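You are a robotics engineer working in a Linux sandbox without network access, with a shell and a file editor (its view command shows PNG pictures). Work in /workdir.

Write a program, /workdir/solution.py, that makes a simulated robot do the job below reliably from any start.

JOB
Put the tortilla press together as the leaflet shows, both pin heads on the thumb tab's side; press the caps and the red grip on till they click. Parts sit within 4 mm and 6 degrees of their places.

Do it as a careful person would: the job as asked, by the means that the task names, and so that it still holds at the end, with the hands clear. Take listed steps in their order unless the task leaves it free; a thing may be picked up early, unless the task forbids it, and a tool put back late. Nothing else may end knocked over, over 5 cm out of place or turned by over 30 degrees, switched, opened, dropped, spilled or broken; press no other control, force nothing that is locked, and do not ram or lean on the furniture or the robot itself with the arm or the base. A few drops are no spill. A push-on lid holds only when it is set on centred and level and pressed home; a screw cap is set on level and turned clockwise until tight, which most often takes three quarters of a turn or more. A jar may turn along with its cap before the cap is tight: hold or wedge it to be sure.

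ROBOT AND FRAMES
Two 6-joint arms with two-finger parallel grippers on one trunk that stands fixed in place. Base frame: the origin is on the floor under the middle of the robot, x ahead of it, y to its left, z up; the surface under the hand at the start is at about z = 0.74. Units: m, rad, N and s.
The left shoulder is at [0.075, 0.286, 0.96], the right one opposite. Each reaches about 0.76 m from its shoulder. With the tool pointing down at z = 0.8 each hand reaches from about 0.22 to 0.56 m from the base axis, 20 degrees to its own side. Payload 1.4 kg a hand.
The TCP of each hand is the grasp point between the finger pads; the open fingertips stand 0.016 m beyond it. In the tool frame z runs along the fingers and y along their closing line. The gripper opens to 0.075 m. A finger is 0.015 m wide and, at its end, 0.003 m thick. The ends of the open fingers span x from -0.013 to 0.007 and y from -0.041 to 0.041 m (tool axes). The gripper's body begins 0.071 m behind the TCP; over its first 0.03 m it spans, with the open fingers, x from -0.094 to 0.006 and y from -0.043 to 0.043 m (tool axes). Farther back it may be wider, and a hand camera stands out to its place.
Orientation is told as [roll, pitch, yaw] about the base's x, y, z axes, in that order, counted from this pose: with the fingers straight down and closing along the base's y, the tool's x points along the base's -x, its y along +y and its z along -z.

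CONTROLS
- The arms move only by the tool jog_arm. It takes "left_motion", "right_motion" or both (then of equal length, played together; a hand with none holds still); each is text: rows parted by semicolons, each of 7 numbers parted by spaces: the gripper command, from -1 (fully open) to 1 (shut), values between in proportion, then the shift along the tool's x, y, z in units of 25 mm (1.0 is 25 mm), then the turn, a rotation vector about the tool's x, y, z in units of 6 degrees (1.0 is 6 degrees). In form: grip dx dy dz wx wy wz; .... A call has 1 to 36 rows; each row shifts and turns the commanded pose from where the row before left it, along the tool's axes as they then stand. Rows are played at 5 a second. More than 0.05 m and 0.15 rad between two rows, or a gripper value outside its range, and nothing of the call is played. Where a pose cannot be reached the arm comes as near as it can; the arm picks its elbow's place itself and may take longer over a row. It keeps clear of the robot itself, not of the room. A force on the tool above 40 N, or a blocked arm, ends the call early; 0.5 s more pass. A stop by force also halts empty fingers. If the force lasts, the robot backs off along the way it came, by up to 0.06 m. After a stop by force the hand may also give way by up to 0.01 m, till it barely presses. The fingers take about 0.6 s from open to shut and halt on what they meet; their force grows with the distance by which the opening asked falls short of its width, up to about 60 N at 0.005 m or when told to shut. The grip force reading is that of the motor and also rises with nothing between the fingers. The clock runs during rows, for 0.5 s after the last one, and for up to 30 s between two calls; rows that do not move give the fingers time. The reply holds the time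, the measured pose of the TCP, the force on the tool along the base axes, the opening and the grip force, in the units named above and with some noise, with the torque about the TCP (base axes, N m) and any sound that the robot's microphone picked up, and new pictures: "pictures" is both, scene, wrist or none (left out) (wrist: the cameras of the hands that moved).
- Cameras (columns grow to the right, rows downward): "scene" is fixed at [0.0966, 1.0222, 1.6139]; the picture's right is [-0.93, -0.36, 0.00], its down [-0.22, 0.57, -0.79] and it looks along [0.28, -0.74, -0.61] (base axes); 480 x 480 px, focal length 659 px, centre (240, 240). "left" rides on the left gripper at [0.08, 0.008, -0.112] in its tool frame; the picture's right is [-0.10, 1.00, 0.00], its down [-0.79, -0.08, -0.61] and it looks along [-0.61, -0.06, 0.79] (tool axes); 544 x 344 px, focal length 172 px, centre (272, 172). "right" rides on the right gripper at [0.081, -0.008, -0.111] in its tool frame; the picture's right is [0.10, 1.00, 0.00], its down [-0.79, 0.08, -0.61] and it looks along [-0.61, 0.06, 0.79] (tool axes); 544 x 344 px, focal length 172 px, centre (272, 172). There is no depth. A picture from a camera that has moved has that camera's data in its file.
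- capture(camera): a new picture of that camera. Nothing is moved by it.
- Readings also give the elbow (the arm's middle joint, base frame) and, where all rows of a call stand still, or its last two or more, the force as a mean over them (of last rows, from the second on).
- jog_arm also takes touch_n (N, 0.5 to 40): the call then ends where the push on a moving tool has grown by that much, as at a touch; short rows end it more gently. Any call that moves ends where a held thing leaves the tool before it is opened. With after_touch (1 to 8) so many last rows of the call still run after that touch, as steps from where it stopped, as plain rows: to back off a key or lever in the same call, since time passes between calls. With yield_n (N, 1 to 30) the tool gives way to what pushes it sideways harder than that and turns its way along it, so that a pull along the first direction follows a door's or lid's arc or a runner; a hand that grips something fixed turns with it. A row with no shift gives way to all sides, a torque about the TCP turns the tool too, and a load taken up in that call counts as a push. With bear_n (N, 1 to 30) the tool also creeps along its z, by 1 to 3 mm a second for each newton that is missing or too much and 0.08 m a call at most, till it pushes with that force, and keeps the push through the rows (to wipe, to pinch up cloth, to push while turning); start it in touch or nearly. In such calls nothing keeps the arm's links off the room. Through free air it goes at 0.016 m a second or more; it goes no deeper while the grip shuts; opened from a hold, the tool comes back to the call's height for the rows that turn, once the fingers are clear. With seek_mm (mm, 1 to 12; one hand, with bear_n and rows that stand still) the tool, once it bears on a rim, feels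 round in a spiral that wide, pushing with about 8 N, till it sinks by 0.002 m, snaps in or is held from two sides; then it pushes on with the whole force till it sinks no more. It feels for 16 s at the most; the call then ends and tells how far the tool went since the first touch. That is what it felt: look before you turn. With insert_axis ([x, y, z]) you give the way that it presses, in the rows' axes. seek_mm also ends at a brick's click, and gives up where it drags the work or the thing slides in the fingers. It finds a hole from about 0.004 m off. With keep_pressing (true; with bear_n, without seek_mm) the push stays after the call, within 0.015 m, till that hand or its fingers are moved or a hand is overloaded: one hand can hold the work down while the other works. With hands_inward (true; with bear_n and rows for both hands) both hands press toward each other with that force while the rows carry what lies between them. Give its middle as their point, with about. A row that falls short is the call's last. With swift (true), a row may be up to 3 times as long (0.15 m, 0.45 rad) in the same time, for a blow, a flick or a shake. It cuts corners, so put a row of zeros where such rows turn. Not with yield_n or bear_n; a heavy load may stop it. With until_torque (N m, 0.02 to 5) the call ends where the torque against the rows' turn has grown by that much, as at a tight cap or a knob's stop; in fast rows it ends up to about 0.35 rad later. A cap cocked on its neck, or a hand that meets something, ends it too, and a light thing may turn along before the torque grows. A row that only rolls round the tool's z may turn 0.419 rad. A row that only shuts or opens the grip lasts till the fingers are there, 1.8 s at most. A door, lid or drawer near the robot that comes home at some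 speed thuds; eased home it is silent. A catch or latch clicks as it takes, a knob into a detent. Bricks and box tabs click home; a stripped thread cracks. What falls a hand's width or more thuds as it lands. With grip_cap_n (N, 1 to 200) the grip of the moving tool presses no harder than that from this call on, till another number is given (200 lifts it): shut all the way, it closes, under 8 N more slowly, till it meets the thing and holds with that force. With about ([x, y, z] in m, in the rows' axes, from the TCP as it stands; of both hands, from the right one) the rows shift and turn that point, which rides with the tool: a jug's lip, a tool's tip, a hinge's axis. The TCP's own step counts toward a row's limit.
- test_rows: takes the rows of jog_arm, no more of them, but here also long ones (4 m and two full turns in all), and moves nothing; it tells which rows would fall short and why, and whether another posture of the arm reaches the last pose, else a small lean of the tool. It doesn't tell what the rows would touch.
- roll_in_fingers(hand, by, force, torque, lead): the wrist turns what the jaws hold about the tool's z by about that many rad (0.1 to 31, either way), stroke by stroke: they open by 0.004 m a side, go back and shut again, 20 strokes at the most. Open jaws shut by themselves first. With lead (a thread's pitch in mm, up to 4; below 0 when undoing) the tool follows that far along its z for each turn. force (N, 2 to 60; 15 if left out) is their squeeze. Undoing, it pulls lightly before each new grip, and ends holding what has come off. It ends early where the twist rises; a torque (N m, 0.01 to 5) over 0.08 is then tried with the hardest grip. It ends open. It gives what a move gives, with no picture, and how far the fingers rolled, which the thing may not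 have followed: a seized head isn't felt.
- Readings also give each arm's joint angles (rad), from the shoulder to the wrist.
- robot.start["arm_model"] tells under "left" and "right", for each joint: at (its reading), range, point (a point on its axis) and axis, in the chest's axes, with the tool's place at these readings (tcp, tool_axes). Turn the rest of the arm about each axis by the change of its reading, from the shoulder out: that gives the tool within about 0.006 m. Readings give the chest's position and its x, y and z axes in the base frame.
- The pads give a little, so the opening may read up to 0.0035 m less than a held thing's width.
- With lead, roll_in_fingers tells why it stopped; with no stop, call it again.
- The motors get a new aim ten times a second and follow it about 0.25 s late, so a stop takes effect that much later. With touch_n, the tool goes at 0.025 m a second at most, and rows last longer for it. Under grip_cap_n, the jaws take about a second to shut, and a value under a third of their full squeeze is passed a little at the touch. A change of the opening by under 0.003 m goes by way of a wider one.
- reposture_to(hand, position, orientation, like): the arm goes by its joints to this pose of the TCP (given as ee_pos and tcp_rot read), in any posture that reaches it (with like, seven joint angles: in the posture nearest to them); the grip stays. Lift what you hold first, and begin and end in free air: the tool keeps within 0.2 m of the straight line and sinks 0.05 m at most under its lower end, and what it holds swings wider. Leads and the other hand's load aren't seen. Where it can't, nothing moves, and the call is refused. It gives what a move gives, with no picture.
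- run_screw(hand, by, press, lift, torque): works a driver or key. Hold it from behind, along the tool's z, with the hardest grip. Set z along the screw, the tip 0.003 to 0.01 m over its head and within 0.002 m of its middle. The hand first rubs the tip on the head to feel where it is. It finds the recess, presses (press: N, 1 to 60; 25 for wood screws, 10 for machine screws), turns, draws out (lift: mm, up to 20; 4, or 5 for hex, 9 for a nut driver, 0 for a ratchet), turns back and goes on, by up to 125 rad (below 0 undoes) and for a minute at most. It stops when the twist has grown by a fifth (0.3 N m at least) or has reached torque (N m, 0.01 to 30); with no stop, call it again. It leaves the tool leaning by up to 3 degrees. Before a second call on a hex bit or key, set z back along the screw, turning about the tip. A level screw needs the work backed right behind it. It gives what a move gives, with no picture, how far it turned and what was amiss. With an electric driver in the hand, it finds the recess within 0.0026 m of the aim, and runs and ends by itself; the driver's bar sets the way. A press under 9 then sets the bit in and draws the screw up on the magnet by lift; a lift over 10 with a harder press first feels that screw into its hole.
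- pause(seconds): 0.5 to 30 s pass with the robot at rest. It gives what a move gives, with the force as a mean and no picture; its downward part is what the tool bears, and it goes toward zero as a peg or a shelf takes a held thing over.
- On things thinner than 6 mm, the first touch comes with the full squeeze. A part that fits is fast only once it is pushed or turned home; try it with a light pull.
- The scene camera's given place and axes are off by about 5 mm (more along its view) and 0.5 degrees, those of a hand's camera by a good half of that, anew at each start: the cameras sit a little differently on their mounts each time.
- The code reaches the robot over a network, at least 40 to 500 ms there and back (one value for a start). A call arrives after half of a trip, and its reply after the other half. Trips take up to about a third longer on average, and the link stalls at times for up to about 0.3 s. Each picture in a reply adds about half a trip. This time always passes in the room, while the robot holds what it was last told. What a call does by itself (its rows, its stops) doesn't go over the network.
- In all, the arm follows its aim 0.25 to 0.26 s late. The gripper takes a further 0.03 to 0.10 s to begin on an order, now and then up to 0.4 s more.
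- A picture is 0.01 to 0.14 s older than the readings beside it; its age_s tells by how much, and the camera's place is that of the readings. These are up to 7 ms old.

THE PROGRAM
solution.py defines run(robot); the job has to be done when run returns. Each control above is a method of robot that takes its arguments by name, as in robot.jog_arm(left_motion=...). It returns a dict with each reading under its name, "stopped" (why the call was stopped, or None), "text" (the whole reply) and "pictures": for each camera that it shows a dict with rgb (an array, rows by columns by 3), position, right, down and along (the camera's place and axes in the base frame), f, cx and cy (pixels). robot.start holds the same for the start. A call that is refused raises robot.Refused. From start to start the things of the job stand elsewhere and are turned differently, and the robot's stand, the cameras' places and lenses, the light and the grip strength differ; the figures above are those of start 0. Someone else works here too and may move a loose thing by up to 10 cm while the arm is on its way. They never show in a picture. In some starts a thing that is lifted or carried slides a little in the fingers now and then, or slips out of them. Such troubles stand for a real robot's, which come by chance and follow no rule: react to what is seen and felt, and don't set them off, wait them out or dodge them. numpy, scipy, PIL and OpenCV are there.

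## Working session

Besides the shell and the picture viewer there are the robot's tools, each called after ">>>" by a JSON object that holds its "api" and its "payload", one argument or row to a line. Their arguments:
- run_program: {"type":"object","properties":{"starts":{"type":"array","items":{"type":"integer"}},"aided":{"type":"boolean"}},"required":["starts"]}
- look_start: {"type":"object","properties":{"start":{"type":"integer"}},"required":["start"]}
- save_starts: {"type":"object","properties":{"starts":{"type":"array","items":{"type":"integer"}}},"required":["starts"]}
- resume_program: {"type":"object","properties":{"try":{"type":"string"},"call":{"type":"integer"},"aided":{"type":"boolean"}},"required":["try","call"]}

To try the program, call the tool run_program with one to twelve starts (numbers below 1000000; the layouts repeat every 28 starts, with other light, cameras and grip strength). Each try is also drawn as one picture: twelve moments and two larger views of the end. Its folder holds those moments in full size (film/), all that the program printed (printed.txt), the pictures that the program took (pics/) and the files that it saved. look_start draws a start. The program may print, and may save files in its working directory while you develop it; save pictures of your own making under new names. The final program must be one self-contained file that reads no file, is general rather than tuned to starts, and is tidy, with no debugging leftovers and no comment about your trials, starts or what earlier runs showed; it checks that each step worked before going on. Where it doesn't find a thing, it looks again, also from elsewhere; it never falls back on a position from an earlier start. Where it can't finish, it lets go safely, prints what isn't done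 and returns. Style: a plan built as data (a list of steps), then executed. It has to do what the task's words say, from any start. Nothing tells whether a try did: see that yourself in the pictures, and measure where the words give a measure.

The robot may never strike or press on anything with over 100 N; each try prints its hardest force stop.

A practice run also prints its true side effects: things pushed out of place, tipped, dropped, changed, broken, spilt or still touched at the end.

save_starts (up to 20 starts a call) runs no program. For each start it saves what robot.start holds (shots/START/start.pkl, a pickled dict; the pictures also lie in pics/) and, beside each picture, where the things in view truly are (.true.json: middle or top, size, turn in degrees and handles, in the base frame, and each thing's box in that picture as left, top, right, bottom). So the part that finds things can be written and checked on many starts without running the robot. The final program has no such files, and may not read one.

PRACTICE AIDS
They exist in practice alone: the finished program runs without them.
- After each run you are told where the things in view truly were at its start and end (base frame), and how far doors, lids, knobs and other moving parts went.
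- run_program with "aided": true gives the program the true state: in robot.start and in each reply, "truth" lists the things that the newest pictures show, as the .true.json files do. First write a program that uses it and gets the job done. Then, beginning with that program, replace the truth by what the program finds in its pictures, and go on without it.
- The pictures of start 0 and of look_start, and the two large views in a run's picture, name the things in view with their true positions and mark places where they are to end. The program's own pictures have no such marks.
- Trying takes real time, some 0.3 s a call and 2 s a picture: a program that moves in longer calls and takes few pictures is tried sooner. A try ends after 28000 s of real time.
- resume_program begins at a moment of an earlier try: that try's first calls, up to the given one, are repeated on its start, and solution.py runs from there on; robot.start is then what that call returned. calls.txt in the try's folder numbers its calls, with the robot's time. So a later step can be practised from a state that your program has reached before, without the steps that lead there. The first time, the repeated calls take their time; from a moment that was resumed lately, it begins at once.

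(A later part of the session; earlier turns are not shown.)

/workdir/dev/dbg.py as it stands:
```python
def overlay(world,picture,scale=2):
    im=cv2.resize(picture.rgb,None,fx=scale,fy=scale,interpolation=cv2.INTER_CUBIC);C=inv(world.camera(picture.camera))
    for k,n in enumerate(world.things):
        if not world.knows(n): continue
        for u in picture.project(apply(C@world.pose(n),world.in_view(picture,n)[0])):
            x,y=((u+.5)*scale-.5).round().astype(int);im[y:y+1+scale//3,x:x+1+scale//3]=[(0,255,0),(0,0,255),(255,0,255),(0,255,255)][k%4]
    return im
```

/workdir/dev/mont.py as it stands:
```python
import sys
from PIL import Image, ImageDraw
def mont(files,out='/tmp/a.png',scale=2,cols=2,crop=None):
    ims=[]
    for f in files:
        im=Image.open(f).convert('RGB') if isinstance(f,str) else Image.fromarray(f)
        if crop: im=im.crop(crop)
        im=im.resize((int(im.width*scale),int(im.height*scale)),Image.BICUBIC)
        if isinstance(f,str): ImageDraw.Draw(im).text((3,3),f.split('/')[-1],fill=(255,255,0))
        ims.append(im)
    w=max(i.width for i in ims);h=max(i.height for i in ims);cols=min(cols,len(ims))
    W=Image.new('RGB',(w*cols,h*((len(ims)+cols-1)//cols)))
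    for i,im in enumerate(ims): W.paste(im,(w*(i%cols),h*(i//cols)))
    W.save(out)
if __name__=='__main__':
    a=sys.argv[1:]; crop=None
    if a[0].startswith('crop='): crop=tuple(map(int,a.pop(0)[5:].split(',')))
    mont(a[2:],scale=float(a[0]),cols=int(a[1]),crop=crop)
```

```bash
cd /workdir; sed -i 's/say(.<.,name,np.round(r,1))/say("<",name,round(float(r),1))/' dev/hook.py; wc -l solution.py src/*; cut -c1-250 runs/027_start0/dev.txt | head -190
```

```text
  1548 solution.py
   263 src/p1_shapes.py
   418 src/p2_vision.py
   268 src/p3_arm.py
   487 src/p4_job.py
    25 src/p5_run.py
  3009 total
===== 0 find the parts
1 repo r p[ 456.1 -216.3  961.6] gap 75.0 F[-6.4, 0.3, -2.8]
2 jog_ r p[ 456.9 -216.7  962. ] gap 75.0 F[-6.8, -0.9, -2.0]
3 repo l p[454.7 222.  961.6] gap 74.8 F[-5.3, 2.0, -1.7]
4 jog_ l p[458.2 222.7 963.4] gap 74.8 F[-6.4, 1.9, -2.0]
   5 find l d10.9/2.4 base 1.00 [511.9 -15.3 740. ] [-0.  -0.   0.5]
   5 find l d1.7/0.3 lid 1.00 [497.4 334.1 755.6] [ 0.  -0.   7.9]
   5 find l d1.6/0.0 lever 1.00 [426.7 196.5 767. ] [-0.1  0.   7.7]
   6 find r d1.0/0.1 far pin 1.00 [ 494.6 -255.7  756.7] [-0.   0.   1.9]
   6 find r d1.3/0.0 near pin 1.00 [ 434.7 -257.   756.7] [ 0.  -0.  -1.1]
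   6 find r d0.0/0.0 far cap 1.00 [ 549.  -230.2  757. ] [-0.   0.   2.6]
   6 find r d0.0/0.0 near cap 1.00 [ 547.1 -170.   757. ] [-0.   0.   1.3]
   6 find r d0.8/0.1 grip 1.00 [ 601.9 -237.   759. ] [0.  0.  2.4]
7 jog_ l p[458.6 222.1 963.4] gap 74.8 F[-6.7, 1.6, -3.0]
== saved 1 call 7
===== 1 draw the base within reach
> park right
8 jog_ r p[ 298.8 -433.6  932.2] gap 75.0 F[3.5, -0.9, 1.7]
9 repo r p[ 301.7 -433.5  932.2] gap 75.0 F[1.1, -0.3, 1.2]
10 jog_ r p[ 302.1 -433.7  932.2] gap 75.0 F[1.1, -1.0, 1.3]
> grasp base
11 jog_ l p[419.8 -25.8 873.5] gap 74.8 F[1.5, -0.3, 1.8]
12 jog_ l p[420.5 -25.9 873.2] gap 74.8 F[0.3, 0.3, 1.6]
   13 look l d2.8/0.4 base 0.72 [522.3 -11.2 740.1] [-0.1  0.1  2.2]
> steer left 2
14 jog_ l p[429.4 -21.3 843. ] gap 74.8 F[-0.7, -0.4, 1.9]
   15 look l d0.9/0.2 base 0.73 [522.2 -11.  740.1] [-0.1  0.1  2.3]
   trim 2 calls 2.2 -> 1.1 [ 2.8 -2.3  0.1]
   18 look l d1.1/0.1 base 0.74 [522.2 -11.  740.1] [-0.1  0.1  2.3]
< steer 0.9
> steer left 1.6
19 jog_ l p[426.9 -20.9 801.7] gap 74.8 F[0.6, 0.6, 1.4]
   20 look l d1.5/0.2 base 0.81 [522.  -10.9 740.1] [-0.1  0.1  2.3]
   trim 5 calls 4.5 -> 0.3 [ 0.9 -1.5 -2.2]
   26 look l d2.0/0.2 base 0.80 [521.8 -10.8 740.1] [-0.1  0.1  2.3]
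< steer 1.7
27 jog_ l p[427.8 -22.6 806.1] gap 62.0 F[1.5, 0.1, -0.7]
28 jog_ l p[427.9 -22.2 805.1] gap 62.0 F[0.5, 0.7, 0.2]
   29 look l d0.0/0.0 base 0.78 H[-77.9  -0.1  85.2] [-179.9  -15.1 -179.9]
30 jog_ l p[262.6  -6.4 805.4] gap 62.0 F[7.2, -3.7, 0.4]
31 jog_ l p[255.5  -7.5 805.2] gap 62.0 F[6.9, -2.3, 0.1]
> release base 75
32 jog_ l p[257.7  -6.5 804.8] gap 62.0 F[2.5, -2.0, 0.1]
33 jog_ l p[257.8  -6.3 804.8] gap 75.1 F[0.0, -1.1, -0.1]
> withdraw left
34 jog_ l p[256.1  -3.6 880.8] gap 75.1 F[-0.1, 1.5, -2.3]
   35 look l d0.7/0.4 base 0.71 [354.7   2.8 740. ] [0.  0.  0.5]
36 jog_ l p[255.9  -3.2 881.2] gap 75.1 F[0.3, 0.1, -2.4]
== saved 2 call 36
===== 2 lay the lid into the low fork
> grasp lid
37 jog_ l p[512.7 336.7 854.1] gap 75.1 F[0.5, 0.2, 1.6]
38 jog_ l p[513.1 336.3 852.9] gap 35.9 F[-1.2, -0.7, 0.8]
   39 look l d1.3/0.3 lid 0.78 [496.2 338.3 755.9] [0.  0.  9.8]
> steer left 2
40 jog_ l p[514.7 339.4 811.7] gap 35.9 F[-0.1, -0.3, 2.3]
   41 look l d1.3/0.1 lid 0.70 [496.1 338.6 756.2] [0.1 0.1 9.8]
   trim 1 calls 3.2 -> 1.0 [-0.4  0.5  2.1]
   43 look l d0.7/0.2 lid 0.68 [496.  338.7 756.3] [0.1 0.2 9.8]
< steer 1.2
> steer left 1.6
44 jog_ l p[514.4 339.4 785.8] gap 35.9 F[-0.5, -1.0, 1.8]
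   45 look l d0.3/0.1 lid 0.67 [495.4 338.2 756.2] [0.5 0.1 9.3]
   trim 2 calls 1.7 -> 1.4 [-3.2 -1.   1.7]
   48 look l d0.4/0.1 lid 0.68 [495.3 338.4 756.3] [0.6 0.1 9.3]
< steer 1.8
49 jog_ l p[512.9 339.6 785.8] gap 16.1 F[-2.5, -1.3, 1.6]
50 jog_ l p[513.  339.7 786.3] gap 16.1 F[-1.4, -2.2, -0.1]
   51 look l d0.3/0.3 lid 0.68 H[13.9 -0.1 24.9] [-179.6  -15.  -179.5]
52 jog_ l p[513.4 339.3 787.6] gap 16.1 F[-1.3, 0.0, -4.0]
53 jog_ l p[512.  339.1 838.6] gap 16.1 F[0.1, 0.2, -8.6]
   54 look l d1.4/0.3 lid 0.67 H[13.4 -0.1 25.7] [-179.6  -15.1 -179.4]
55 jog_ r p[ 495.  -133.   816.7] gap 75.0 F[0.5, -0.4, 1.6]
   56 look r d3.4/0.3 base 0.86 [355.8   2.  740. ] [-0.   0.   0.4]
57 jog_ l p[364.8  -4.2 869.3] gap 15.6 F[1.2, -0.4, -2.6]
   58 look l d1.2/0.1 lid 0.65 ~[-0.6  0.6 81.6] [-0.6 -0.7 -0.3] H[13.5 -0.4 25.5] [-179.6  -15.1 -179.3] | base 0.83 [355.7   1.8 740. ] [0.  0.  0.5]
   59 look r d1.6/0.6 lid 0.71 ~[ 0.7  2.  80. ] [-0.7  0.1  0.6] H[13.5 -0.4 25.5] [-179.6  -15.1 -179.3] | base 0.85 [355.2   1.8 740. ] [ 0.  -0.   0.2]
> steer left 2.5
60 jog_ l p[364.8  -4.7 848.6] gap 15.6 F[0.2, 0.2, -2.1]
   61 look l d0.4/0.0 lid 0.64 ~[ 0.7  1.5 59.3] [-0.3 -0.   0.2] H[13.4 -0.4 25.6] [-179.6  -15.  -179.3] | base 0.72 [355.2   1.8 740. ] [ 0.  -0.   0.2]
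   62 look r d0.1/0.1 lid 0.67 ~[ 0.7  1.2 59.5] [-0.1 -0.1  0.2] H[13.4 -0.4 25.6] [-179.6  -15.  -179.3] | base 0.86 [355.3   1.8 740. ] [ 0.  -0.   0.2]
   trim 0 calls 1.4 -> 1.4 [ 0.2  0.2 -2.1]
   63 look l d0.0/0.0 lid 0.63 ~[ 1.5  1.6 60.4] [-0.5 -0.3  0.6] H[13.  -0.  25.1] [-179.8  -14.8  180. ] | base 0.80 [354.8   2.4 740. ] [ 0.  -0.   0.5]
   64 look r d0.0/0.0 lid 0.68 ~[ 1.1  1.6 59.2] [ 0.2 -0.2  0.1] H[13.3  0.2 25.9] [-179.3  -14.9 -179.3] | base 0.86 [355.1   1.6 740.1] [ 0.  -0.   0.3]
< steer 2.0
> steer left 1.3
65 jog_ l p[363.8 -10.8 818.6] gap 15.9 F[-4.3, 5.5, -4.5]
   66 look l d0.7/0.3 lid 0.58 ~[-0.5 -1.7 31.1] [ 8.7 -0.1  0.2] H[13.4 -0.4 25.4] [-179.3  -15.2 -179.5] | base 0.78 [355.1   1.6 740.1] [-0.   0.   0.4]
   67 look r d0.8/0.2 lid 0.67 ~[-0.5 -2.3 30.5] [ 8.8 -0.1  0.1] H[13.4 -0.5 25.4] [-179.4  -15.2 -179.5] | base 0.82 [355.2   1.3 740.1] [-0.  -0.   0.4]
   trim 6 calls 6.2 -> 1.2 [-1.   0.2 -6.9]
   74 look l d2.2/0.5 lid 0.59 ~[-1.9  2.5 31.7] [ 9.9  0.  -0.3] H[13.4 -0.5 25.4] [-179.4  -15.2 -179.5] | base 0.78 [355.3   1.3 740.1] [-0.  -0.   0.4]
   75 look r d0.5/0.2 lid 0.70 ~[-1.9  2.1 31.2] [ 9.9 -0.  -0.4] H[13.4 -0.5 25.4] [-179.4  -15.2 -179.5] | base 0.86 [355.3   1.3 740.1] [-0.  -0.   0.4]
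   trim 9 calls 2.8 -> 1.4 [-3.2  4.1 -5.5]
   85 look l d1.5/0.2 lid 0.59 ~[ 0.8  3.8 32.2] [10.2  0.  -0.1] H[13.4 -0.5 25.4] [-179.4  -15.2 -179.5] | base 0.77 [355.3   1.3 740.1] [-0.  -0.   0.4]
   86 look r d0.5/0.2 lid 0.71 ~[ 0.7  4.4 32.7] [ 9.8 -0.2  0. ] H[13.4 -0.5 25.4] [-179.4  -15.2 -179.5] | base 0.85 [355.3   1.3 740.1] [ 0.  -0.   0.4]
< steer 1.3
87 jog_ l p[367.1  -5.6 816.5] gap 15.9 F[-1.3, 2.1, -3.6]
   88 look l d1.6/0.3 lid 0.59 ~[ 2.5  2.6 28.9] [ 9.7 -0.2 -0. ] H[13.4 -0.5 25.4] [-179.4  -15.2 -179.5] | base 0.83 [355.3   1.3 740.1] [ 0.  -0.   0.4]
   89 look r d0.5/0.1 lid 0.73 ~[ 3.6  4.6 27.3] [9.7 1.3 1.1] H[12.1  0.1 25.1] [-179.1  -16.8  179.6] | base 0.87 [355.7   1.8 740. ] [0.  0.  0.3]
90 jog_ l p[364.2  -3.  809.5] gap 15.8 F[3.0, -5.1, -3.2]
   91 look l d0.9/0.3 lid 0.59 ~[ 0.4  6.1 24.1] [10.3 -1.3 -0.1] H[13.5 -0.1 25.3] [-179.3  -16.   179.8] | base 0.79 [354.6   1.5 740. ] [0.  0.  0.4]
   92 look r d1.4/0.3 lid 0.70 ~[ 0.6  6.1 23.1] [10.4 -1.1 -0. ] H[13.4 -0.2 25.4] [-179.2  -16.1  179.8] | base 0.88 [354.8   1.6 740. ] [0.  0.  0.5]
93 jog_ l p[361.9  -9.8 805.7] gap 15.8 F[-4.2, 5.9, -4.3]
   94 look l d1.3/0.5 lid 0.60 ~[-1.6  0.5 16.2] [10.8  0.6  0.4] H[13.4 -0.2 25.3] [-179.4  -15.9  179.8] | base 0.68 [354.9   1.5 740. ] [0.  0.  0.5]
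   95 look r d0.4/0.1 lid 0.75 ~[-0.   1.7 16.8] [11.1 -0.   0.4] H[12.8  0.3 25.8] [-178.9  -15.3  179.6] | base 0.86 [354.    0.6 740. ] [0.  0.  0.6]
96 jog_ l p[362.1  -4.6 798.1] gap 15.8 F[4.7, -4.9, -6.0]
   97 look l d1.3/0.4 lid 0.64 ~[-3.9 -2.4  7.5] [ 1.5 -0.7 -1.6] H[13.4 -0.5 25.7] [-179.6  -14.6 -179.2] | base 0.81 [356.8   2.7 740.1] [0.  0.  0.7]
   98 look r d1.6/0.3 lid 0.67 ~[-6.2 -2.8 10.3] [ 1.6 -1.2 -0.9] H[14.9 -1.9 23.4] [-179.4  -14.2 -179.4] | base 0.89 [355.6   2.3 740.1] [0.  0.  0.2]
> steer left 1.5
99 jog_ l p[363.2  -2.5 797.5] gap 15.8 F[-2.9, 1.7, -5.4]
   100 look l d0.7/0.1 lid 0.65 ~[-4.2 -1.2  5.4] [-0.5  1.1 -1.3] H[14.  -0.2 24.9] [-179.8  -14.8 -179.3] | base 0.79 [355.3   2.6 740. ] [0.  0.1 0.7]
   101 look r d0.3/0.1 lid 0.71 ~[-5.7 -3.   7.6] [-1.1  1.  -0.9] H[14.1 -1.7 23.1] [ 179.6  -14.7 -179.1] | base 0.88 [356.   3. 740.] [0.  0.1 0.1]
   trim 11 calls 6.7 -> 1.5 [-0.9 -0.9 -0.8]
   113 look l d0.7/0.4 lid 0.62 ~[4.5 1.1 7.8] [-0.4  0.1  0.2] H[13.  -0.2 25.1] [ 179.9  -14.7 -179.8] | base 0.80 [354.    2.5 739.9] [0.  0.  0.6]
   114 look r d1.0/0.2 lid 0.74 ~[ 2.1 -2.6 11. ] [-0.4 -1.1 -1.6] H[12.8 -1.5 24.1] [ 179.8  -13.6 -179.3] | base 0.82 [356.1   1.1 739.9] [0.1 0.1 1.8]
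   trim 9 calls 4.1 -> 1.3 [ 1.5 -3.7 -0.2]
   124 look l d1.9/0.3 lid 0.61 ~[-0.3  0.4  8.7] [ 0.2 -0.  -0. ] H[12.9 -0.4 26.1] [-179.9  -13.7 -178.9] | base 0.57 [356.5   1.6 739.7] [0.1 0.1 1.6]
   125 look r d1.3/0.1 lid 0.74 ~[ 0.9 -1.9 10.8] [ 0.9 -0.6  2.7] H[11.7 -2.8 25.3] [-179.   -13.1 -179.8] | base 0.92 [356.1   5.8 739.7] [ 0.1  0.1 -0.2]
< steer 3.5
> steer left 1.0
126 jog_ l p[367.5  -0.4 794.7] gap 15.7 F[3.4, -7.1, 1.5]
   127 look l d0.7/0.2 lid 0.64 ~[-0.2  1.2  9. ] [-0.8 -2.1  0.5] H[12.2 -0.3 27. ] [-179.7  -11.5 -179. ] | base 0.59 [355.9   4.6 739.7] [ 0.1  0.1 -0.5]
   128 look r d0.2/0.1 lid 0.71 ~[ 0.  -2.6 11.1] [-0.8 -2.9 -0.2] H[11.7 -0.7 26.4] [-179.8  -10.7 -178.7] | base 0.85 [355.9   6.7 739.7] [ 0.1  0.1 -0.1]
   trim 12 calls 7.9 -> 1.7 [ 2.5 -6.3 12.9]
   141 look l d1.0/0.4 lid 0.73 ~[2.9 2.3 8. ] [-1.3 -1.8 -0.4] H[11.  -0.1 27. ] [ 179.8   -8.7 -179.4] | base 0.70 [353.3   3.2 739.7] [0.1 0.1 0.9]
   142 look r d1.9/0.5 lid 0.66 ~[3.1 2.4 6.7] [-1.1 -1.6 -0.2] H[10.9 -0.1 27. ] [ 179.8   -8.8 -179.4] | base 0.81 [354.3   4.2 739.7] [0.1 0.1 0.6]
   trim 11 calls 5.0 -> 1.0 [ 0.5 -1.  12.3]
   154 look l d2.4/0.4 lid 0.71 ~[2.8 1.9 5.5] [-0.2 -0.9  0.2] H[10.8 -0.1 27.1] [ 179.7   -8.5 -179.4] | base 0.68 [354.3   4.3 739.7] [0.1 0.1 0.6]
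   155 look r d0.8/0.3 lid 0.69 ~[2.9 2.3 5.9] [-0.2 -1.   0.4] H[10.8 -0.1 27.1] [ 179.7   -8.5 -179.4] | base 0.84 [354.2   4.1 739.7] [0.1 0.1 0.6]
< steer 4.3
156 jog_ l p[365.7  -3.8 791. ] gap 15.8 F[-2.9, 3.6, 15.6]
   157 look l d2.1/0.2 lid 0.68 ~[2.8 1.7 6.4] [-0.2 -0.9  0.1] H[10.7 -0.2 27.2] [ 179.7   -8.4 -179.4] | base 0.72 [354.3   4.1 739.7] [0.1 0.1 0.6]
   158 look r d0.2/0.1 lid 0.67 ~[2.9 2.  6.1] [-0.2 -1.   0.3] H[10.7 -0.2 27.2] [ 179.7   -8.4 -179.4] | base 0.86 [354.2   4.  739.7] [0.1 0.1 0.5]
> steer left 1.0
   trim 12 calls 4.1 -> 1.4 [-0.8  4.  14.3]
   171 look l d0.3/0.3 lid 0.73 ~[2.2 2.  8.4] [-0.6 -2.   0.4] H[10.3 -0.4 27.4] [ 179.3   -6.7 -179.7] | base 0.76 [352.4   2.3 739.7] [0.1 0.1 0.5]
   172 look r d0.8/0.1 lid 0.68 ~[2.4 1.7 6.7] [-0.3 -1.6  0.4] H[10.3 -0.4 27.4] [ 179.4   -6.9 -179.8] | base 0.85 [353.6   3.5 739.8] [0.1 0.1 0.6]
   trim 7 calls 4.2 -> 0.9 [ 2.7  1.8 13.9]
   180 look l d0.6/0.4 lid 0.75 ~[1.6 1.3 8. ] [-0.7 -2.1  0.4] H[ 9.8 -0.5 27.6] [ 178.9   -5.3 -179.8] | base 0.69 [353.    3.1 739.8] [0.1 0.1 0.4]
   181 look r d0.3/0.1 lid 0.69 ~[1.7 1.1 6.5] [-0.4 -1.7  0.4] H[ 9.8 -0.5 27.6] [ 179.    -5.4 -179.8] | base 0.87 [353.5   3.4 739.8] [0.1 0.1 0.4]
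< steer 3.5
182 jog_ l p[362.4  -6.7 790.9] gap 15.9 F[-0.3, 5.2, 17.5]
   183 look l d0.6/0.1 lid 0.76 ~[ 1.7 -0.3  7.2] [-0.4 -1.9 -0.1] H[ 9.4 -0.5 27.9] [ 179.    -4.1 -179.9] | base 0.69 [353.2   4.  739.7] [0.1 0.1 0.8]
   184 look r d0.5/0.0 lid 0.69 ~[1.8 0.4 6.6] [-0.4 -1.7  0.1] H[ 9.4 -0.4 27.9] [ 179.1   -4.1 -180. ] | base 0.87 [353.5   3.6 739.7] [0.1 0.1 0.5]
> steer left 1.0
   trim 12 calls 3.4 -> 5.3 [2.4 5.3 6.2]
   197 look l d1.7/0.1 lid 0.69 ~[-3.8 -0.4 -1. ] [-0.1  0.7 -0. ] H[ 9.2 -0.4 27.8] [ 179.   -4. -180.] | base 0.82 [354.1   3.6 739.8] [0.1 0.1 0.5]
   198 look r d0.5/0.1 lid 0.65 ~[-3.7  0.3 -0.8] [-0.2  0.7  0.2] H[ 9.2 -0.4 27.9] [179.  -4. 180.] | base 0.87 [354.2   3.5 739.8] [0.1 0.1 0.5]
   trim 12 calls 6.1 -> 1.4 [-1.4  2.5 -4.6]
   211 look l d1.2/0.3 lid 0.75 ~[-3.7 -0.1  2.9] [ 0.3 -0.2 -0.5] H[ 8.9 -0.5 27.4] [178.8  -3.5 180. ] | base 0.78 [357.    3.3 739.8] [0.1 0.1 0.9]
   212 look r d1.1/0.0 lid 0.70 ~[-3.7  0.4  1.3] [ 0.3  0.3 -0.3] H[ 8.9 -0.5 27.4] [178.8  -3.7 180. ] | base 0.88 [355.1   3.  739.9] [0.1 0.1 0.4]
< steer 4.6
213 jog_ l p[360.4  -6.3 790.2] gap 15.7 F[-3.1, 5.7, 0.9]
   214 look l d0.9/0.2 lid 0.74 ~[-3.7 -0.2  0.3] [ 0.2  0.4 -0.3] H[ 8.9 -0.5 27.4] [178.8  -3.6 180. ] | base 0.80 [355.1   3.  739.9] [0.1 0.1 0.4]
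   215 look r d0.2/0.1 lid 0.69 ~[-3.6  0.4  0.3] [ 0.2  0.4 -0.2] H[ 8.9 -0.5 27.4] [178.8  -3.6 180. ] | base 0.88 [355.2   2.9 739.9] [0.1 0.1 0.3]
> steer left 1.0
   trim 6 calls 5.2 -> 0.9 [-5.7  5.9 -5.9]
   222 look l d1.0/0.1 lid 0.74 ~[-1.2  0.2  4.1] [ 0.2 -0.  -0. ] H[ 8.9 -0.5 27.4] [178.8  -3.6 180. ] | base 0.73 [355.2   3.  739.9] [0.1 0.1 0.4]
   223 look r d0.3/0.1 lid 0.72 ~[-1.1  0.4  2.4] [0.1 0.3 0.1] H[ 8.9 -0.5 27.4] [178.8  -3.6 180. ] | base 0.85 [355.3   2.9 739.9] [0.1 0.1 0.4]
   trim 3 calls 2.1 -> 0.8 [ 2.8 -2.5 -5.2]
   227 look l d0.4/0.1 lid 0.74 ~[0.3 0.2 3.4] [ 0.1 -0.1 -0.1] H[ 8.9 -0.5 27.4] [178.8  -3.6 180. ] | base 0.79 [355.3   2.9 739.9] [0.1 0.1 0.4]
   228 look r d0.2/0.1 lid 0.69 ~[0.4 0.5 2.5] [0.1 0.1 0. ] H[ 8.9 -0.5 27.4] [178.8  -3.6 180. ] | base 0.84 [355.4   2.9 739.9] [0.1 0.1 0.4]
< steer 1.6
229 jog_ l p[365.2  -7.2 791.3] gap 15.7 F[0.0, 3.0, 0.7]
   230 look l d0.2/0.3 lid 0.75 ~[0.3 0.5 0.2] [0.2 0.4 0.1] H[ 8.9 -0.5 27.4] [178.8  -3.6 180. ] | base 0.69 [355.4   2.9 739.9] [0.1 0.1 0.4]
   231 look r d0.4/0.1 lid 0.73 ~[1.6 3.5 0.6] [ 1.2 -0.3  1. ] H[ 8.   0.8 28.1] [179.9  -3.  179.2] | base 0.86 [354.9   2.5 739.9] [0.1 0.1 0.2]
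232 jog_ l p[365.1  -6.1 790.3] gap 15.7 F[3.2, -2.1, -0.3]
   233 look l d1.4/0.4 lid 0.71 ~[0.2 2.1 0.4] [0.2 0.  0.9] H[ 8.9 -0.4 27.6] [179.2  -3.4 179.6] | base 0.74 [354.4   2.4 739.9] [0.1 0.1 0.2]
   234 look r d0.3/0.2 lid 0.72 ~[0.4 2.2 0.1] [0.2 0.1 1. ] H[ 8.8 -0.4 27.7] [179.2  -3.4 179.6] | base 0.84 [354.4   2.4 739.9] [0.1 0.1 0.2]
> release lid 36 base
235 jog_ l p[365.4  -5.6 790.3] gap 15.7 F[3.4, -2.4, -1.3]
236 jog_ l p[365.2  -5.7 790.3] gap 35.5 F[2.1, -2.0, 0.0]
> withdraw left
237 jog_ l p[363.3  -3.4 879.6] gap 35.5 F[-1.1, -0.1, -2.2]
   238 look l d1.4/0.5 lid 0.80 ~[ 0.2  0.6 -0.2] [-0.1  0.1  0.3] | base 0.81 [354.4   2.7 739.8] [-0.   0.1  0.2]
   239 look r d1.3/0.2 lid 0.64 ~[-0.1  0.1 -0.1] [-0.   0.   0.1] | base 0.87 [354.4   2.5 739.9] [-0.   0.1  0.2]
240 jog_ l p[362.8  -3.  880.1] gap 35.5 F[-0.8, 0.6, -2.0]
== saved 3 call 240
===== 3 push the far pin through from the thumb tab's side
> grasp far pin
241 jog_ r p[ 502.2 -230.7  844.7] gap 75.0 F[0.7, 0.1, 1.1]
242 jog_ r p[ 502.6 -230.8  844.3] gap 26.0 F[0.7, 0.2, 2.1]
   243 look r d7.4/1.8 far pin 0.62 [ 491.4 -253.   756.6] [-0.  -0.   0.3]
> steer right 2
244 jog_ r p[ 495.5 -226.9  782.1] gap 26.0 F[0.3, 0.2, 1.4]
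   245 look r d4.1/0.5 far pin 0.59 [ 492.4 -253.2  756.6] [ 0.  -0.   0.3]
   trim 3 calls 4.2 -> 0.6 [-2.9  0.4 -1. ]
   249 look r d1.0/0.1 far pin 0.66 [ 492.5 -253.2  756.6] [ 0.  -0.   0.4]
< steer 0.6
> steer right 1.6
```

```bash
cd /workdir; cut -c1-250 runs/027_start0/dev.txt | sed -n '191,400p' | grep -v '^[0-9]* jog_' | head -120
```

```text
   251 look r d0.4/0.2 far pin 0.67 [ 492.4 -253.3  756.6] [ 0.  -0.   0.4]
   trim 12 calls 4.0 -> 2.4 [-2.  -0.2 11.2]
   264 look r d0.9/0.3 far pin 0.67 [ 492.4 -253.2  756.5] [ 0.  -0.   0.4]
   trim 12 calls 3.6 -> 2.8 [ 1.4 -0.6 12.3]
   277 look r d0.6/0.1 far pin 0.68 [ 492.4 -253.2  756.5] [ 0.  -0.   0.4]
< steer 3.5
   280 look r d1.7/0.3 far pin 0.80 H[26.6  0.1 -0.9] [156.6   0.5 -88.9]
   282 look r d1.1/0.2 far pin 0.80 H[26.8  0.2 -2.1] [155.8   0.5 -88.9]
   285 look l d0.8/0.7 base 0.79 [355.2   1.  739.9] [-0.   0.   0.1]
   287 look l d2.1/0.1 far pin 0.86 ~[ -4.5 -90.   26.5] [-1.2 -0.2  0.7] H[26.7  0.4 -1.8] [154.9   0.3 -89.3] | base 0.75 [356.    0.5 739.7] [0.  0.1 0. ]
   288 look r d2.2/0.8 far pin 0.81 ~[  0.3 -90.3  25.8] [-1.1 -0.6  0.4] H[26.9  0.2 -2.5] [154.9   0.2 -89.7] | base 0.79 [353.5   2.4 740.2] [-0.1  0.1  0. ]
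> steer right 1.5
   290 look l d0.3/0.1 far pin 0.85 ~[  1.6 -90.1  -0.4] [-0.8 -0.2 -0.3] H[26.9  0.2 -2.7] [154.7   0.1 -89.7] | base 0.77 [353.5   2.5 740.2] [-0.   0.1  0.1]
   291 look r d1.1/0.2 far pin 0.82 ~[  1.5 -88.5  -0.1] [-0.8 -0.4 -0.3] H[27.   0.2 -2.7] [154.8   0.1 -89.7] | base 0.78 [353.5   2.5 740.1] [-0.   0.1  0. ]
   trim 6 calls 2.2 -> 0.6 [-1.2  0.7  1.2]
   298 look l d0.3/0.1 far pin 0.86 ~[  0.5 -87.1   0.6] [-0.  -0.1 -0. ] H[27.   0.2 -2.9] [154.7   0.1 -89.7] | base 0.76 [353.5   2.5 740. ] [-0.   0.1  0. ]
   299 look r d1.9/0.2 far pin 0.78 ~[  0.1 -84.8   0.6] [ 0.2 -0.   0.1] H[27.   0.2 -2.9] [154.7   0.2 -89.7] | base 0.84 [353.5   2.7 739.9] [ 0.   0.1 -0. ]
< steer 2.3
> steer right 0.8
   301 look l d0.1/0.0 far pin 0.85 ~[  2.5 -80.9  -4.6] [-0.5  0.1 -0.1] H[27.1  0.2 -3. ] [154.7   0.2 -89.7] | base 0.76 [353.5   2.7 739.9] [ 0.   0.1 -0. ]
   302 look r d1.5/0.1 far pin 0.84 ~[  3.7 -80.   -4.6] [ 0.6  0.1 -0.5] H[26.5  0.5 -1.1] [155.8   0.3 -89.4] | base 0.84 [352.9   3.  739.8] [ 0.1  0.  -0.2]
   trim 10 calls 6.3 -> 0.5 [-4.5 -1.7  0.6]
   313 look l d0.5/0.1 far pin 0.84 ~[  0.1 -79.7  -1. ] [-1.5  0.1  0.3] H[26.8  0.4 -2. ] [154.4   0.1 -89.7] | base 0.73 [353.    3.1 739.7] [ 0.1  0.  -0.2]
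   314 look r d2.4/0.2 far pin 0.81 ~[ -2.2 -77.1   0.7] [0.3 0.1 0.9] H[26.6  0.2 -1.5] [155.9  -0.2 -90.4] | base 0.80 [353.1   3.5 739.8] [ 0.1  0.  -0.1]
   trim 7 calls 2.6 -> 0.8 [ 3.2  0.4 -2.2]
   322 look l d0.3/0.0 far pin 0.87 ~[  3.5 -79.4  -2.4] [-2.5 -0.2 -1.8] H[27.6 -0.4 -3.1] [153.3   0.6 -88.8] | base 0.76 [353.5   3.4 739.8] [ 0.1  0.  -0.1]
   323 look r d1.2/0.2 far pin 0.83 ~[  4.5 -78.5  -2.9] [-3.  -0.1 -2.9] H[27.1  0.2 -3.9] [152.8   1.1 -87.8] | base 0.79 [353.4   3.4 739.7] [ 0.2 -0.  -0.2]
   trim 11 calls 6.2 -> 0.8 [-1.4 -1.   0.1]
   335 look l d0.2/0.1 far pin 0.88 ~[ -0.1 -78.3   1.2] [ 0.1 -0.   0.1] H[27.3  0.1 -4.2] [152.9   1.1 -87.8] | base 0.77 [353.4   3.5 739.7] [ 0.2 -0.  -0.2]
   336 look r d0.6/0.2 far pin 0.78 ~[  0.4 -77.9   1.4] [ 0.1 -0.2 -0. ] H[27.3  0.2 -4.1] [152.9   1.1 -87.7] | base 0.82 [353.5   3.4 739.6] [ 0.2 -0.  -0.2]
   trim 1 calls 1.5 -> 0.5 [-5.8 -1.9  0.5]
   338 look l d0.1/0.0 far pin 0.88 ~[  0.4 -78.5   0.7] [-0.  -0.1 -0. ] H[27.3  0.1 -4.2] [152.9   1.1 -87.7] | base 0.78 [353.4   3.4 739.6] [ 0.2 -0.  -0.2]
   339 look r d0.3/0.1 far pin 0.78 ~[  0.3 -77.7   1.2] [ 0.2 -0.2 -0. ] H[27.3  0.2 -4.2] [152.9   1.1 -87.7] | base 0.81 [353.5   3.3 739.5] [ 0.2 -0.  -0.2]
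< steer 1.3
> feed right 37
   342 look l d0.1/0.0 far pin 0.86 ~[  0.3 -75.2  -1.7] [-0.3  0.1  0.1] H[27.3  0.1 -4.2] [152.8   1.1 -87.7] | base 0.78 [353.5   3.3 739.5] [ 0.2 -0.  -0.2]
   343 look r d0.4/0.1 far pin 0.79 ~[  0.1 -74.3  -1.3] [-0.1  0.   0. ] H[27.4  0.1 -4.2] [152.7   1.1 -87.7] | base 0.83 [353.6   3.2 739.4] [ 0.2 -0.  -0.2]
   346 look l d0.0/0.0 far pin 0.89 ~[  1.8 -75.7  -2.3] [-1.1  0.3 -1.8] H[28.1  0.4 -4.9] [152.1   1.7 -86.5] | base 0.78 [353.6   3.2 739.5] [ 0.2 -0.  -0.2]
   347 look r d0.7/0.1 far pin 0.80 ~[  0.5 -75.   -1.4] [-0.7  0.3 -1. ] H[27.7  0.1 -4.9] [152.4   1.3 -87.4] | base 0.83 [353.7   3.2 739.4] [ 0.3 -0.1 -0.2]
   350 look l d0.2/0.0 far pin 0.84 ~[  0.9 -75.5  -1.8] [-0.3 -0.1 -0.2] H[27.7  0.1 -4.8] [152.6   1.3 -87.4] | base 0.79 [353.7   3.2 739.4] [ 0.3 -0.1 -0.2]
   351 look r d0.5/0.2 far pin 0.78 ~[  0.5 -74.7  -1. ] [-0.4 -0.1 -0.2] H[27.6  0.1 -4.7] [152.7   1.3 -87.4] | base 0.83 [353.8   3.1 739.4] [ 0.3 -0.1 -0.2]
   354 look l d0.0/0.0 far pin 0.90 ~[ -0.2 -75.2  -1.8] [ 0.6 -0.  -0.3] H[27.6  0.1 -4.6] [153.1   1.3 -87.3] | base 0.77 [353.8   3.1 739.4] [ 0.3 -0.1 -0.2]
   355 look r d0.5/0.3 far pin 0.78 ~[ -0.1 -74.3  -1. ] [ 0.6  0.1 -0.1] H[27.5  0.1 -4.5] [153.2   1.3 -87.3] | base 0.83 [353.9   3.  739.4] [ 0.3 -0.1 -0.2]
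   358 look l d0.0/0.0 far pin 0.88 ~[ -1.5 -75.   -0.9] [0.7 0.1 0.2] H[27.5  0.1 -4.4] [153.4   1.4 -87.2] | base 0.79 [353.9   3.  739.4] [ 0.3 -0.1 -0.2]
   359 look r d0.6/0.2 far pin 0.79 ~[ -1.4 -74.5   0.2] [0.6 0.1 0.2] H[27.5  0.1 -4.4] [153.4   1.4 -87.2] | base 0.84 [354.    3.  739.4] [ 0.3 -0.1 -0.2]
   362 look l d0.0/0.0 far pin 0.86 ~[ -0.9 -75.7   0.5] [-0.2  0.5 -0.2] H[27.5  0.1 -4.4] [153.3   1.4 -87.2] | base 0.78 [354.    3.  739.4] [ 0.3 -0.1 -0.2]
   363 look r d1.1/0.1 far pin 0.80 ~[ -0.6 -74.4   2.4] [-0.2  0.5 -0.2] H[27.5  0.1 -4.3] [153.2   1.3 -87.2] | base 0.84 [354.    2.9 739.4] [ 0.3 -0.1 -0.2]
   366 look l d0.1/0.0 far pin 0.84 ~[ -0.4 -74.9  -0.3] [ 0.  -0.1  0. ] H[27.5  0.2 -4.2] [153.2   1.3 -87.2] | base 0.78 [354.    3.  739.4] [ 0.3 -0.1 -0.2]
   367 look r d0.4/0.1 far pin 0.80 ~[ -0.4 -74.3   0.3] [ 0.  -0.1  0.1] H[27.4  0.1 -4.2] [153.3   1.3 -87.3] | base 0.85 [354.1   3.  739.3] [ 0.3 -0.1 -0.2]
   370 look l d0.2/0.0 far pin 0.87 ~[ -0.  -75.3  -0.4] [-0.2 -0.1  0.1] H[27.4  0.1 -4.2] [153.2   1.3 -87.2] | base 0.79 [354.1   3.  739.4] [ 0.3 -0.1 -0.2]
   371 look r d0.2/0.1 far pin 0.80 ~[ -0.3 -74.3   0.3] [-0.1 -0.1  0.1] H[27.4  0.1 -4.2] [153.2   1.3 -87.3] | base 0.85 [354.2   2.9 739.3] [ 0.3 -0.1 -0.2]
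   374 look l d0.1/0.0 far pin 0.84 ~[  0.2 -76.5  -0.5] [ 0.1 -0.1 -0.1] H[27.5  0.1 -4.2] [153.1   1.3 -87.3] | base 0.81 [354.2   2.9 739.3] [ 0.3 -0.1 -0.2]
   375 look r d1.4/0.2 far pin 0.80 ~[  0.  -74.4   0.2] [ 0.2 -0.2  0.1] H[27.5  0.1 -4.3] [153.2   1.3 -87.3] | base 0.84 [354.3   2.9 739.3] [ 0.3 -0.1 -0.2]
   378 look l d0.1/0.0 far pin 0.87 ~[  2.1 -76.2   0.6] [-0.2 -0.1  0.1] H[27.5  0.1 -4.3] [153.    1.3 -87.3] | base 0.82 [354.3   3.  739.3] [ 0.3 -0.1 -0.2]
   379 look r d1.2/0.2 far pin 0.82 ~[  1.2 -74.4   1.5] [-0.  -0.2  0.1] H[27.5  0.1 -4.3] [152.9   1.3 -87.4] | base 0.83 [354.3   2.9 739.3] [ 0.3 -0.1 -0.2]
   382 look l d0.0/0.0 far pin 0.84 ~[  0.2 -74.2   1.6] [-0.2 -0.   0.1] H[27.5  0.1 -4.4] [152.9   1.3 -87.4] | base 0.80 [354.3   3.  739.3] [ 0.3 -0.1 -0.2]
   383 look r d1.7/0.2 far pin 0.82 ~[  1.2 -74.4   1.8] [ 0.  -0.1 -0.1] H[27.5  0.1 -4.4] [152.9   1.2 -87.5] | base 0.81 [354.4   2.9 739.3] [ 0.3 -0.1 -0.2]
   385 look l d0.0/0.0 far pin 0.84 ~[  1.3 -75.3  -0.1] [ 0.2 -0.2 -0.2] H[27.5  0.1 -4.4] [153.    1.3 -87.4] | base 0.81 [354.4   3.  739.3] [ 0.3 -0.1 -0.2]
   386 look r d0.1/0.0 far pin 0.82 ~[  1.3 -74.4   0.5] [ 0.3 -0.3 -0.2] H[27.5  0.1 -4.4] [153.    1.2 -87.4] | base 0.84 [354.5   3.  739.3] [ 0.3 -0.1 -0.3]
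Traceback (most recent call last):
numpy._core._exceptions._UFuncOutputCastingError: Cannot cast ufunc 'multiply' output from dtype('float64') to dtype('bool') with casting rule 'same_kind'

During handling of the above exception, another exception occurred:

Traceback (most recent call last):
  File "solution.py", line 1545, in run
    try: ok=carry_out(job,*step)
            ~~~~~~~~~^^^^^^^^^^^
  File "solution.py", line 1447, in carry_out
    action(job, *arguments)
    ~~~~~~^^^^^^^^^^^^^^^^^
  File "solution.py", line 1330, in fit_pin
    self.feed_part(pin, 37, HANDS)
    ~~~~~~~~~~~~~~^^^^^^^^^^^^^^^^
  File "solution.py", line 1208, in feed_part
    if not self.feed(hand, lambda left: self.carrying(name, short_of(name, left)), point, end, look_in_touch):
           ~~~~~~~~~^^^^^^^^^^^^^^^^^^^^^^^^^^^^^^^^^^^^^^^^^^^^^^^^^^^^^^^^^^^^^^^^^^^^^^^^^^^^^^^^^^^^^^^^^
  File "solution.py", line 1516, in g
    if r is not None and name in('steer','feed'): say('<',name,np.round(r,1))
                                                               ~~~~~~~~^^^^^
numpy._core._exceptions._UFuncOutputCastingError: Cannot cast ufunc 'multiply' output from dtype('float64') to dtype('bool') with casting rule 'same_kind'
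```

```bash
cd /workdir; python3 dev/mont.py 0.9 2 runs/027_start0/ov/0097_left.jpg runs/027_start0/ov/0098_right.jpg runs/027_start0/ov/0113_left.jpg runs/027_start0/ov/0114_right.jpg; ls runs/027_start0/pics | head -5; ls runs/027_start0/pics | wc -l; du -sh runs/027_start0
```

```text
000_left.json
000_left.png
000_right.json
000_right.png
000_scene.json
250
45M	runs/027_start0
```

View /tmp/a.png

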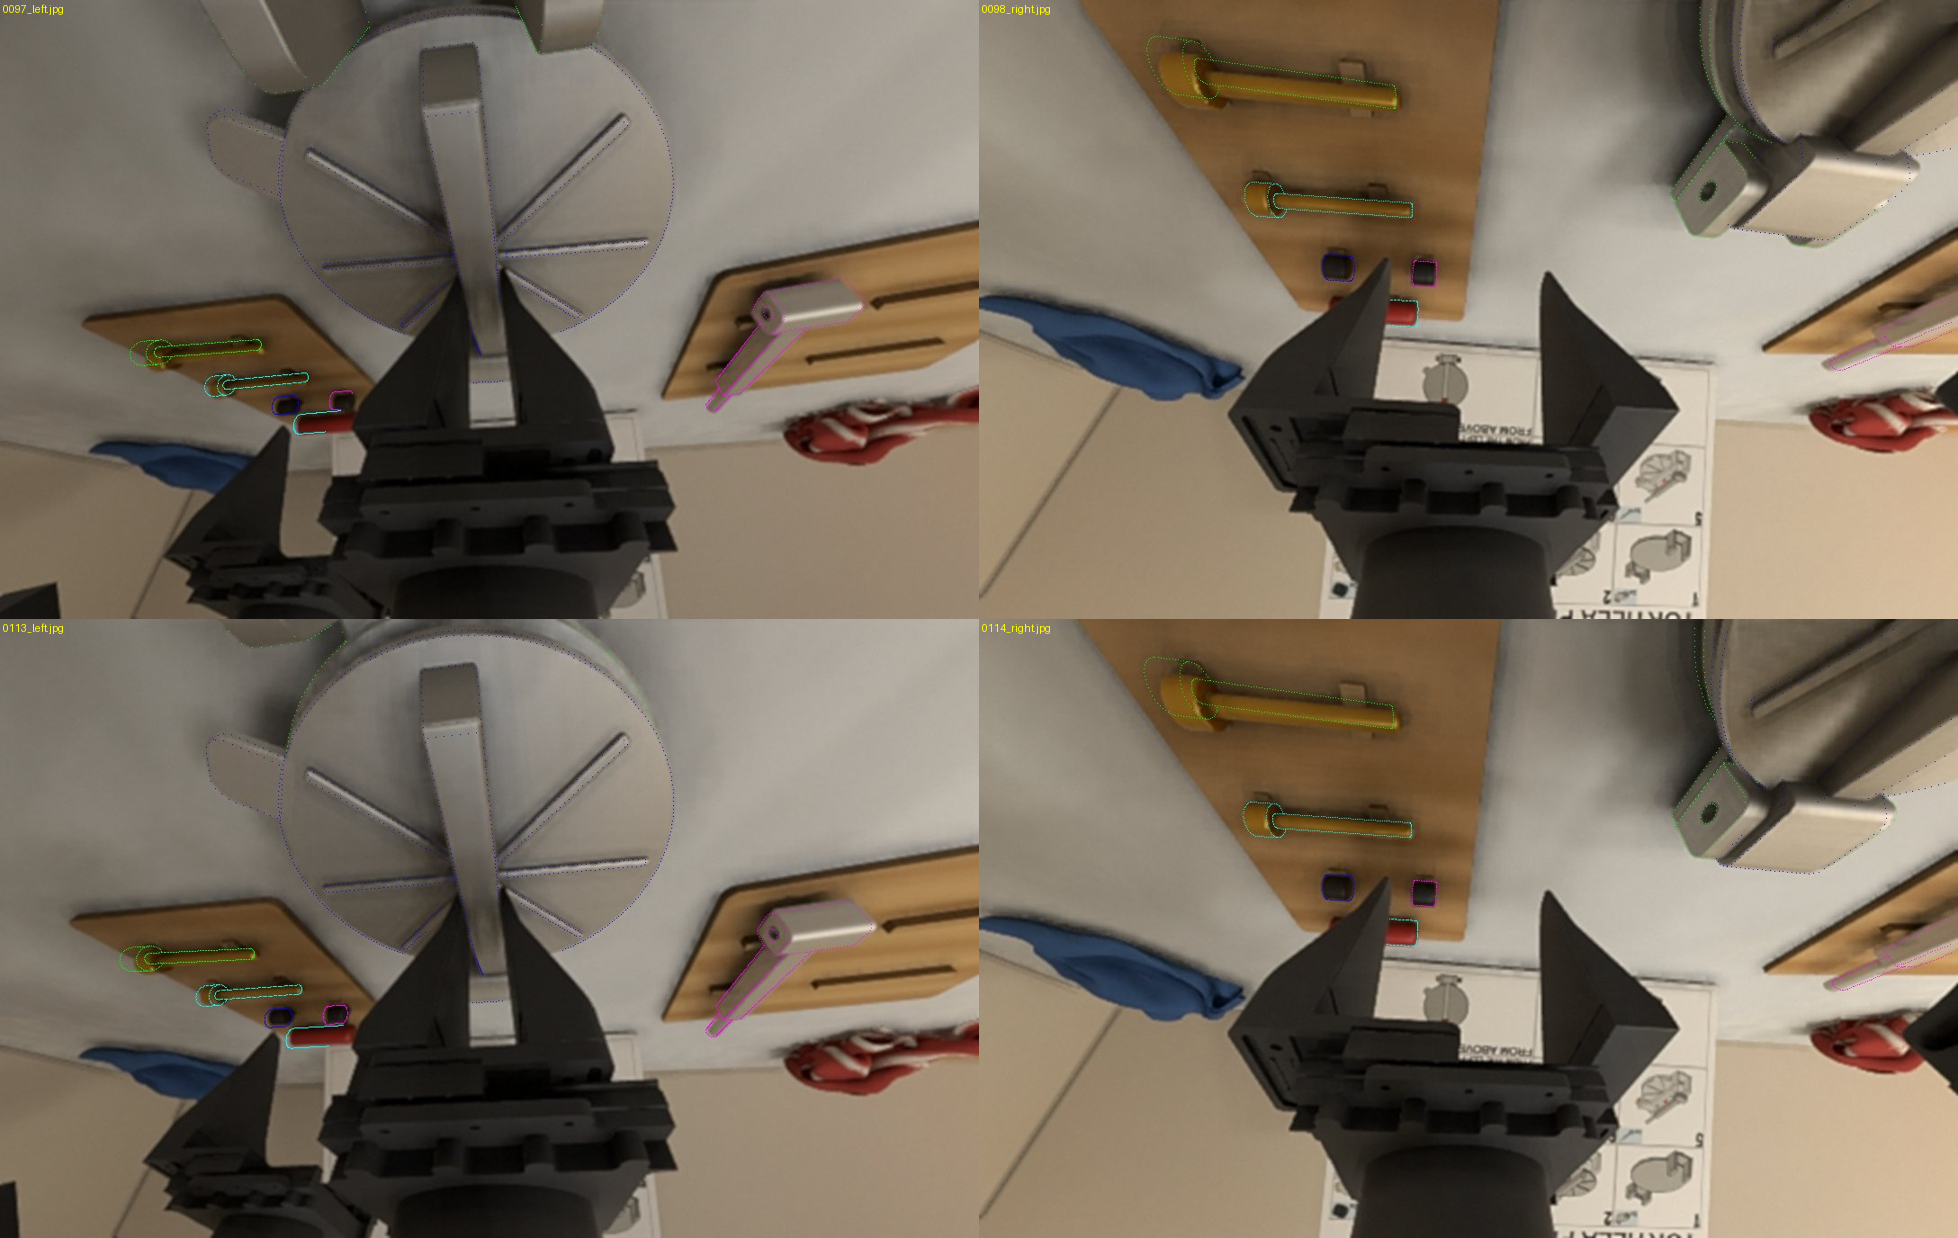

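```bash
cd /workdir; ls runs/027_start0/pics | sed -n '6,16p'; ls runs/027_start0/pics | tail -4;  ls runs/021_start0/pics | head -12; ls runs/021_start0/ov | head; python3 dev/mont.py 0.9 2 runs/027_start0/ov/0298_left.jpg runs/027_start0/ov/0299_right.jpg runs/027_start0/ov/0370_left.jpg runs/027_start0/ov/0371_right.jpg
```

```text
000_scene.png
005_left.json
005_left.png
006_right.json
006_right.png
016_left.json
016_left.png
018_left.json
018_left.png
022_left.json
022_left.png
428_left.json
428_left.png
429_right.json
429_right.png
264_left.json
264_left.png
267_left.json
267_left.png
268_right.json
268_right.png
282_left.json
282_left.png
283_right.json
283_right.png
297_left.json
297_left.png
229_left.jpg
230_right.jpg
243_left.jpg
244_right.jpg
257_left.jpg
258_right.jpg
271_left.jpg
272_right.jpg
279_left.jpg
280_right.jpg
```

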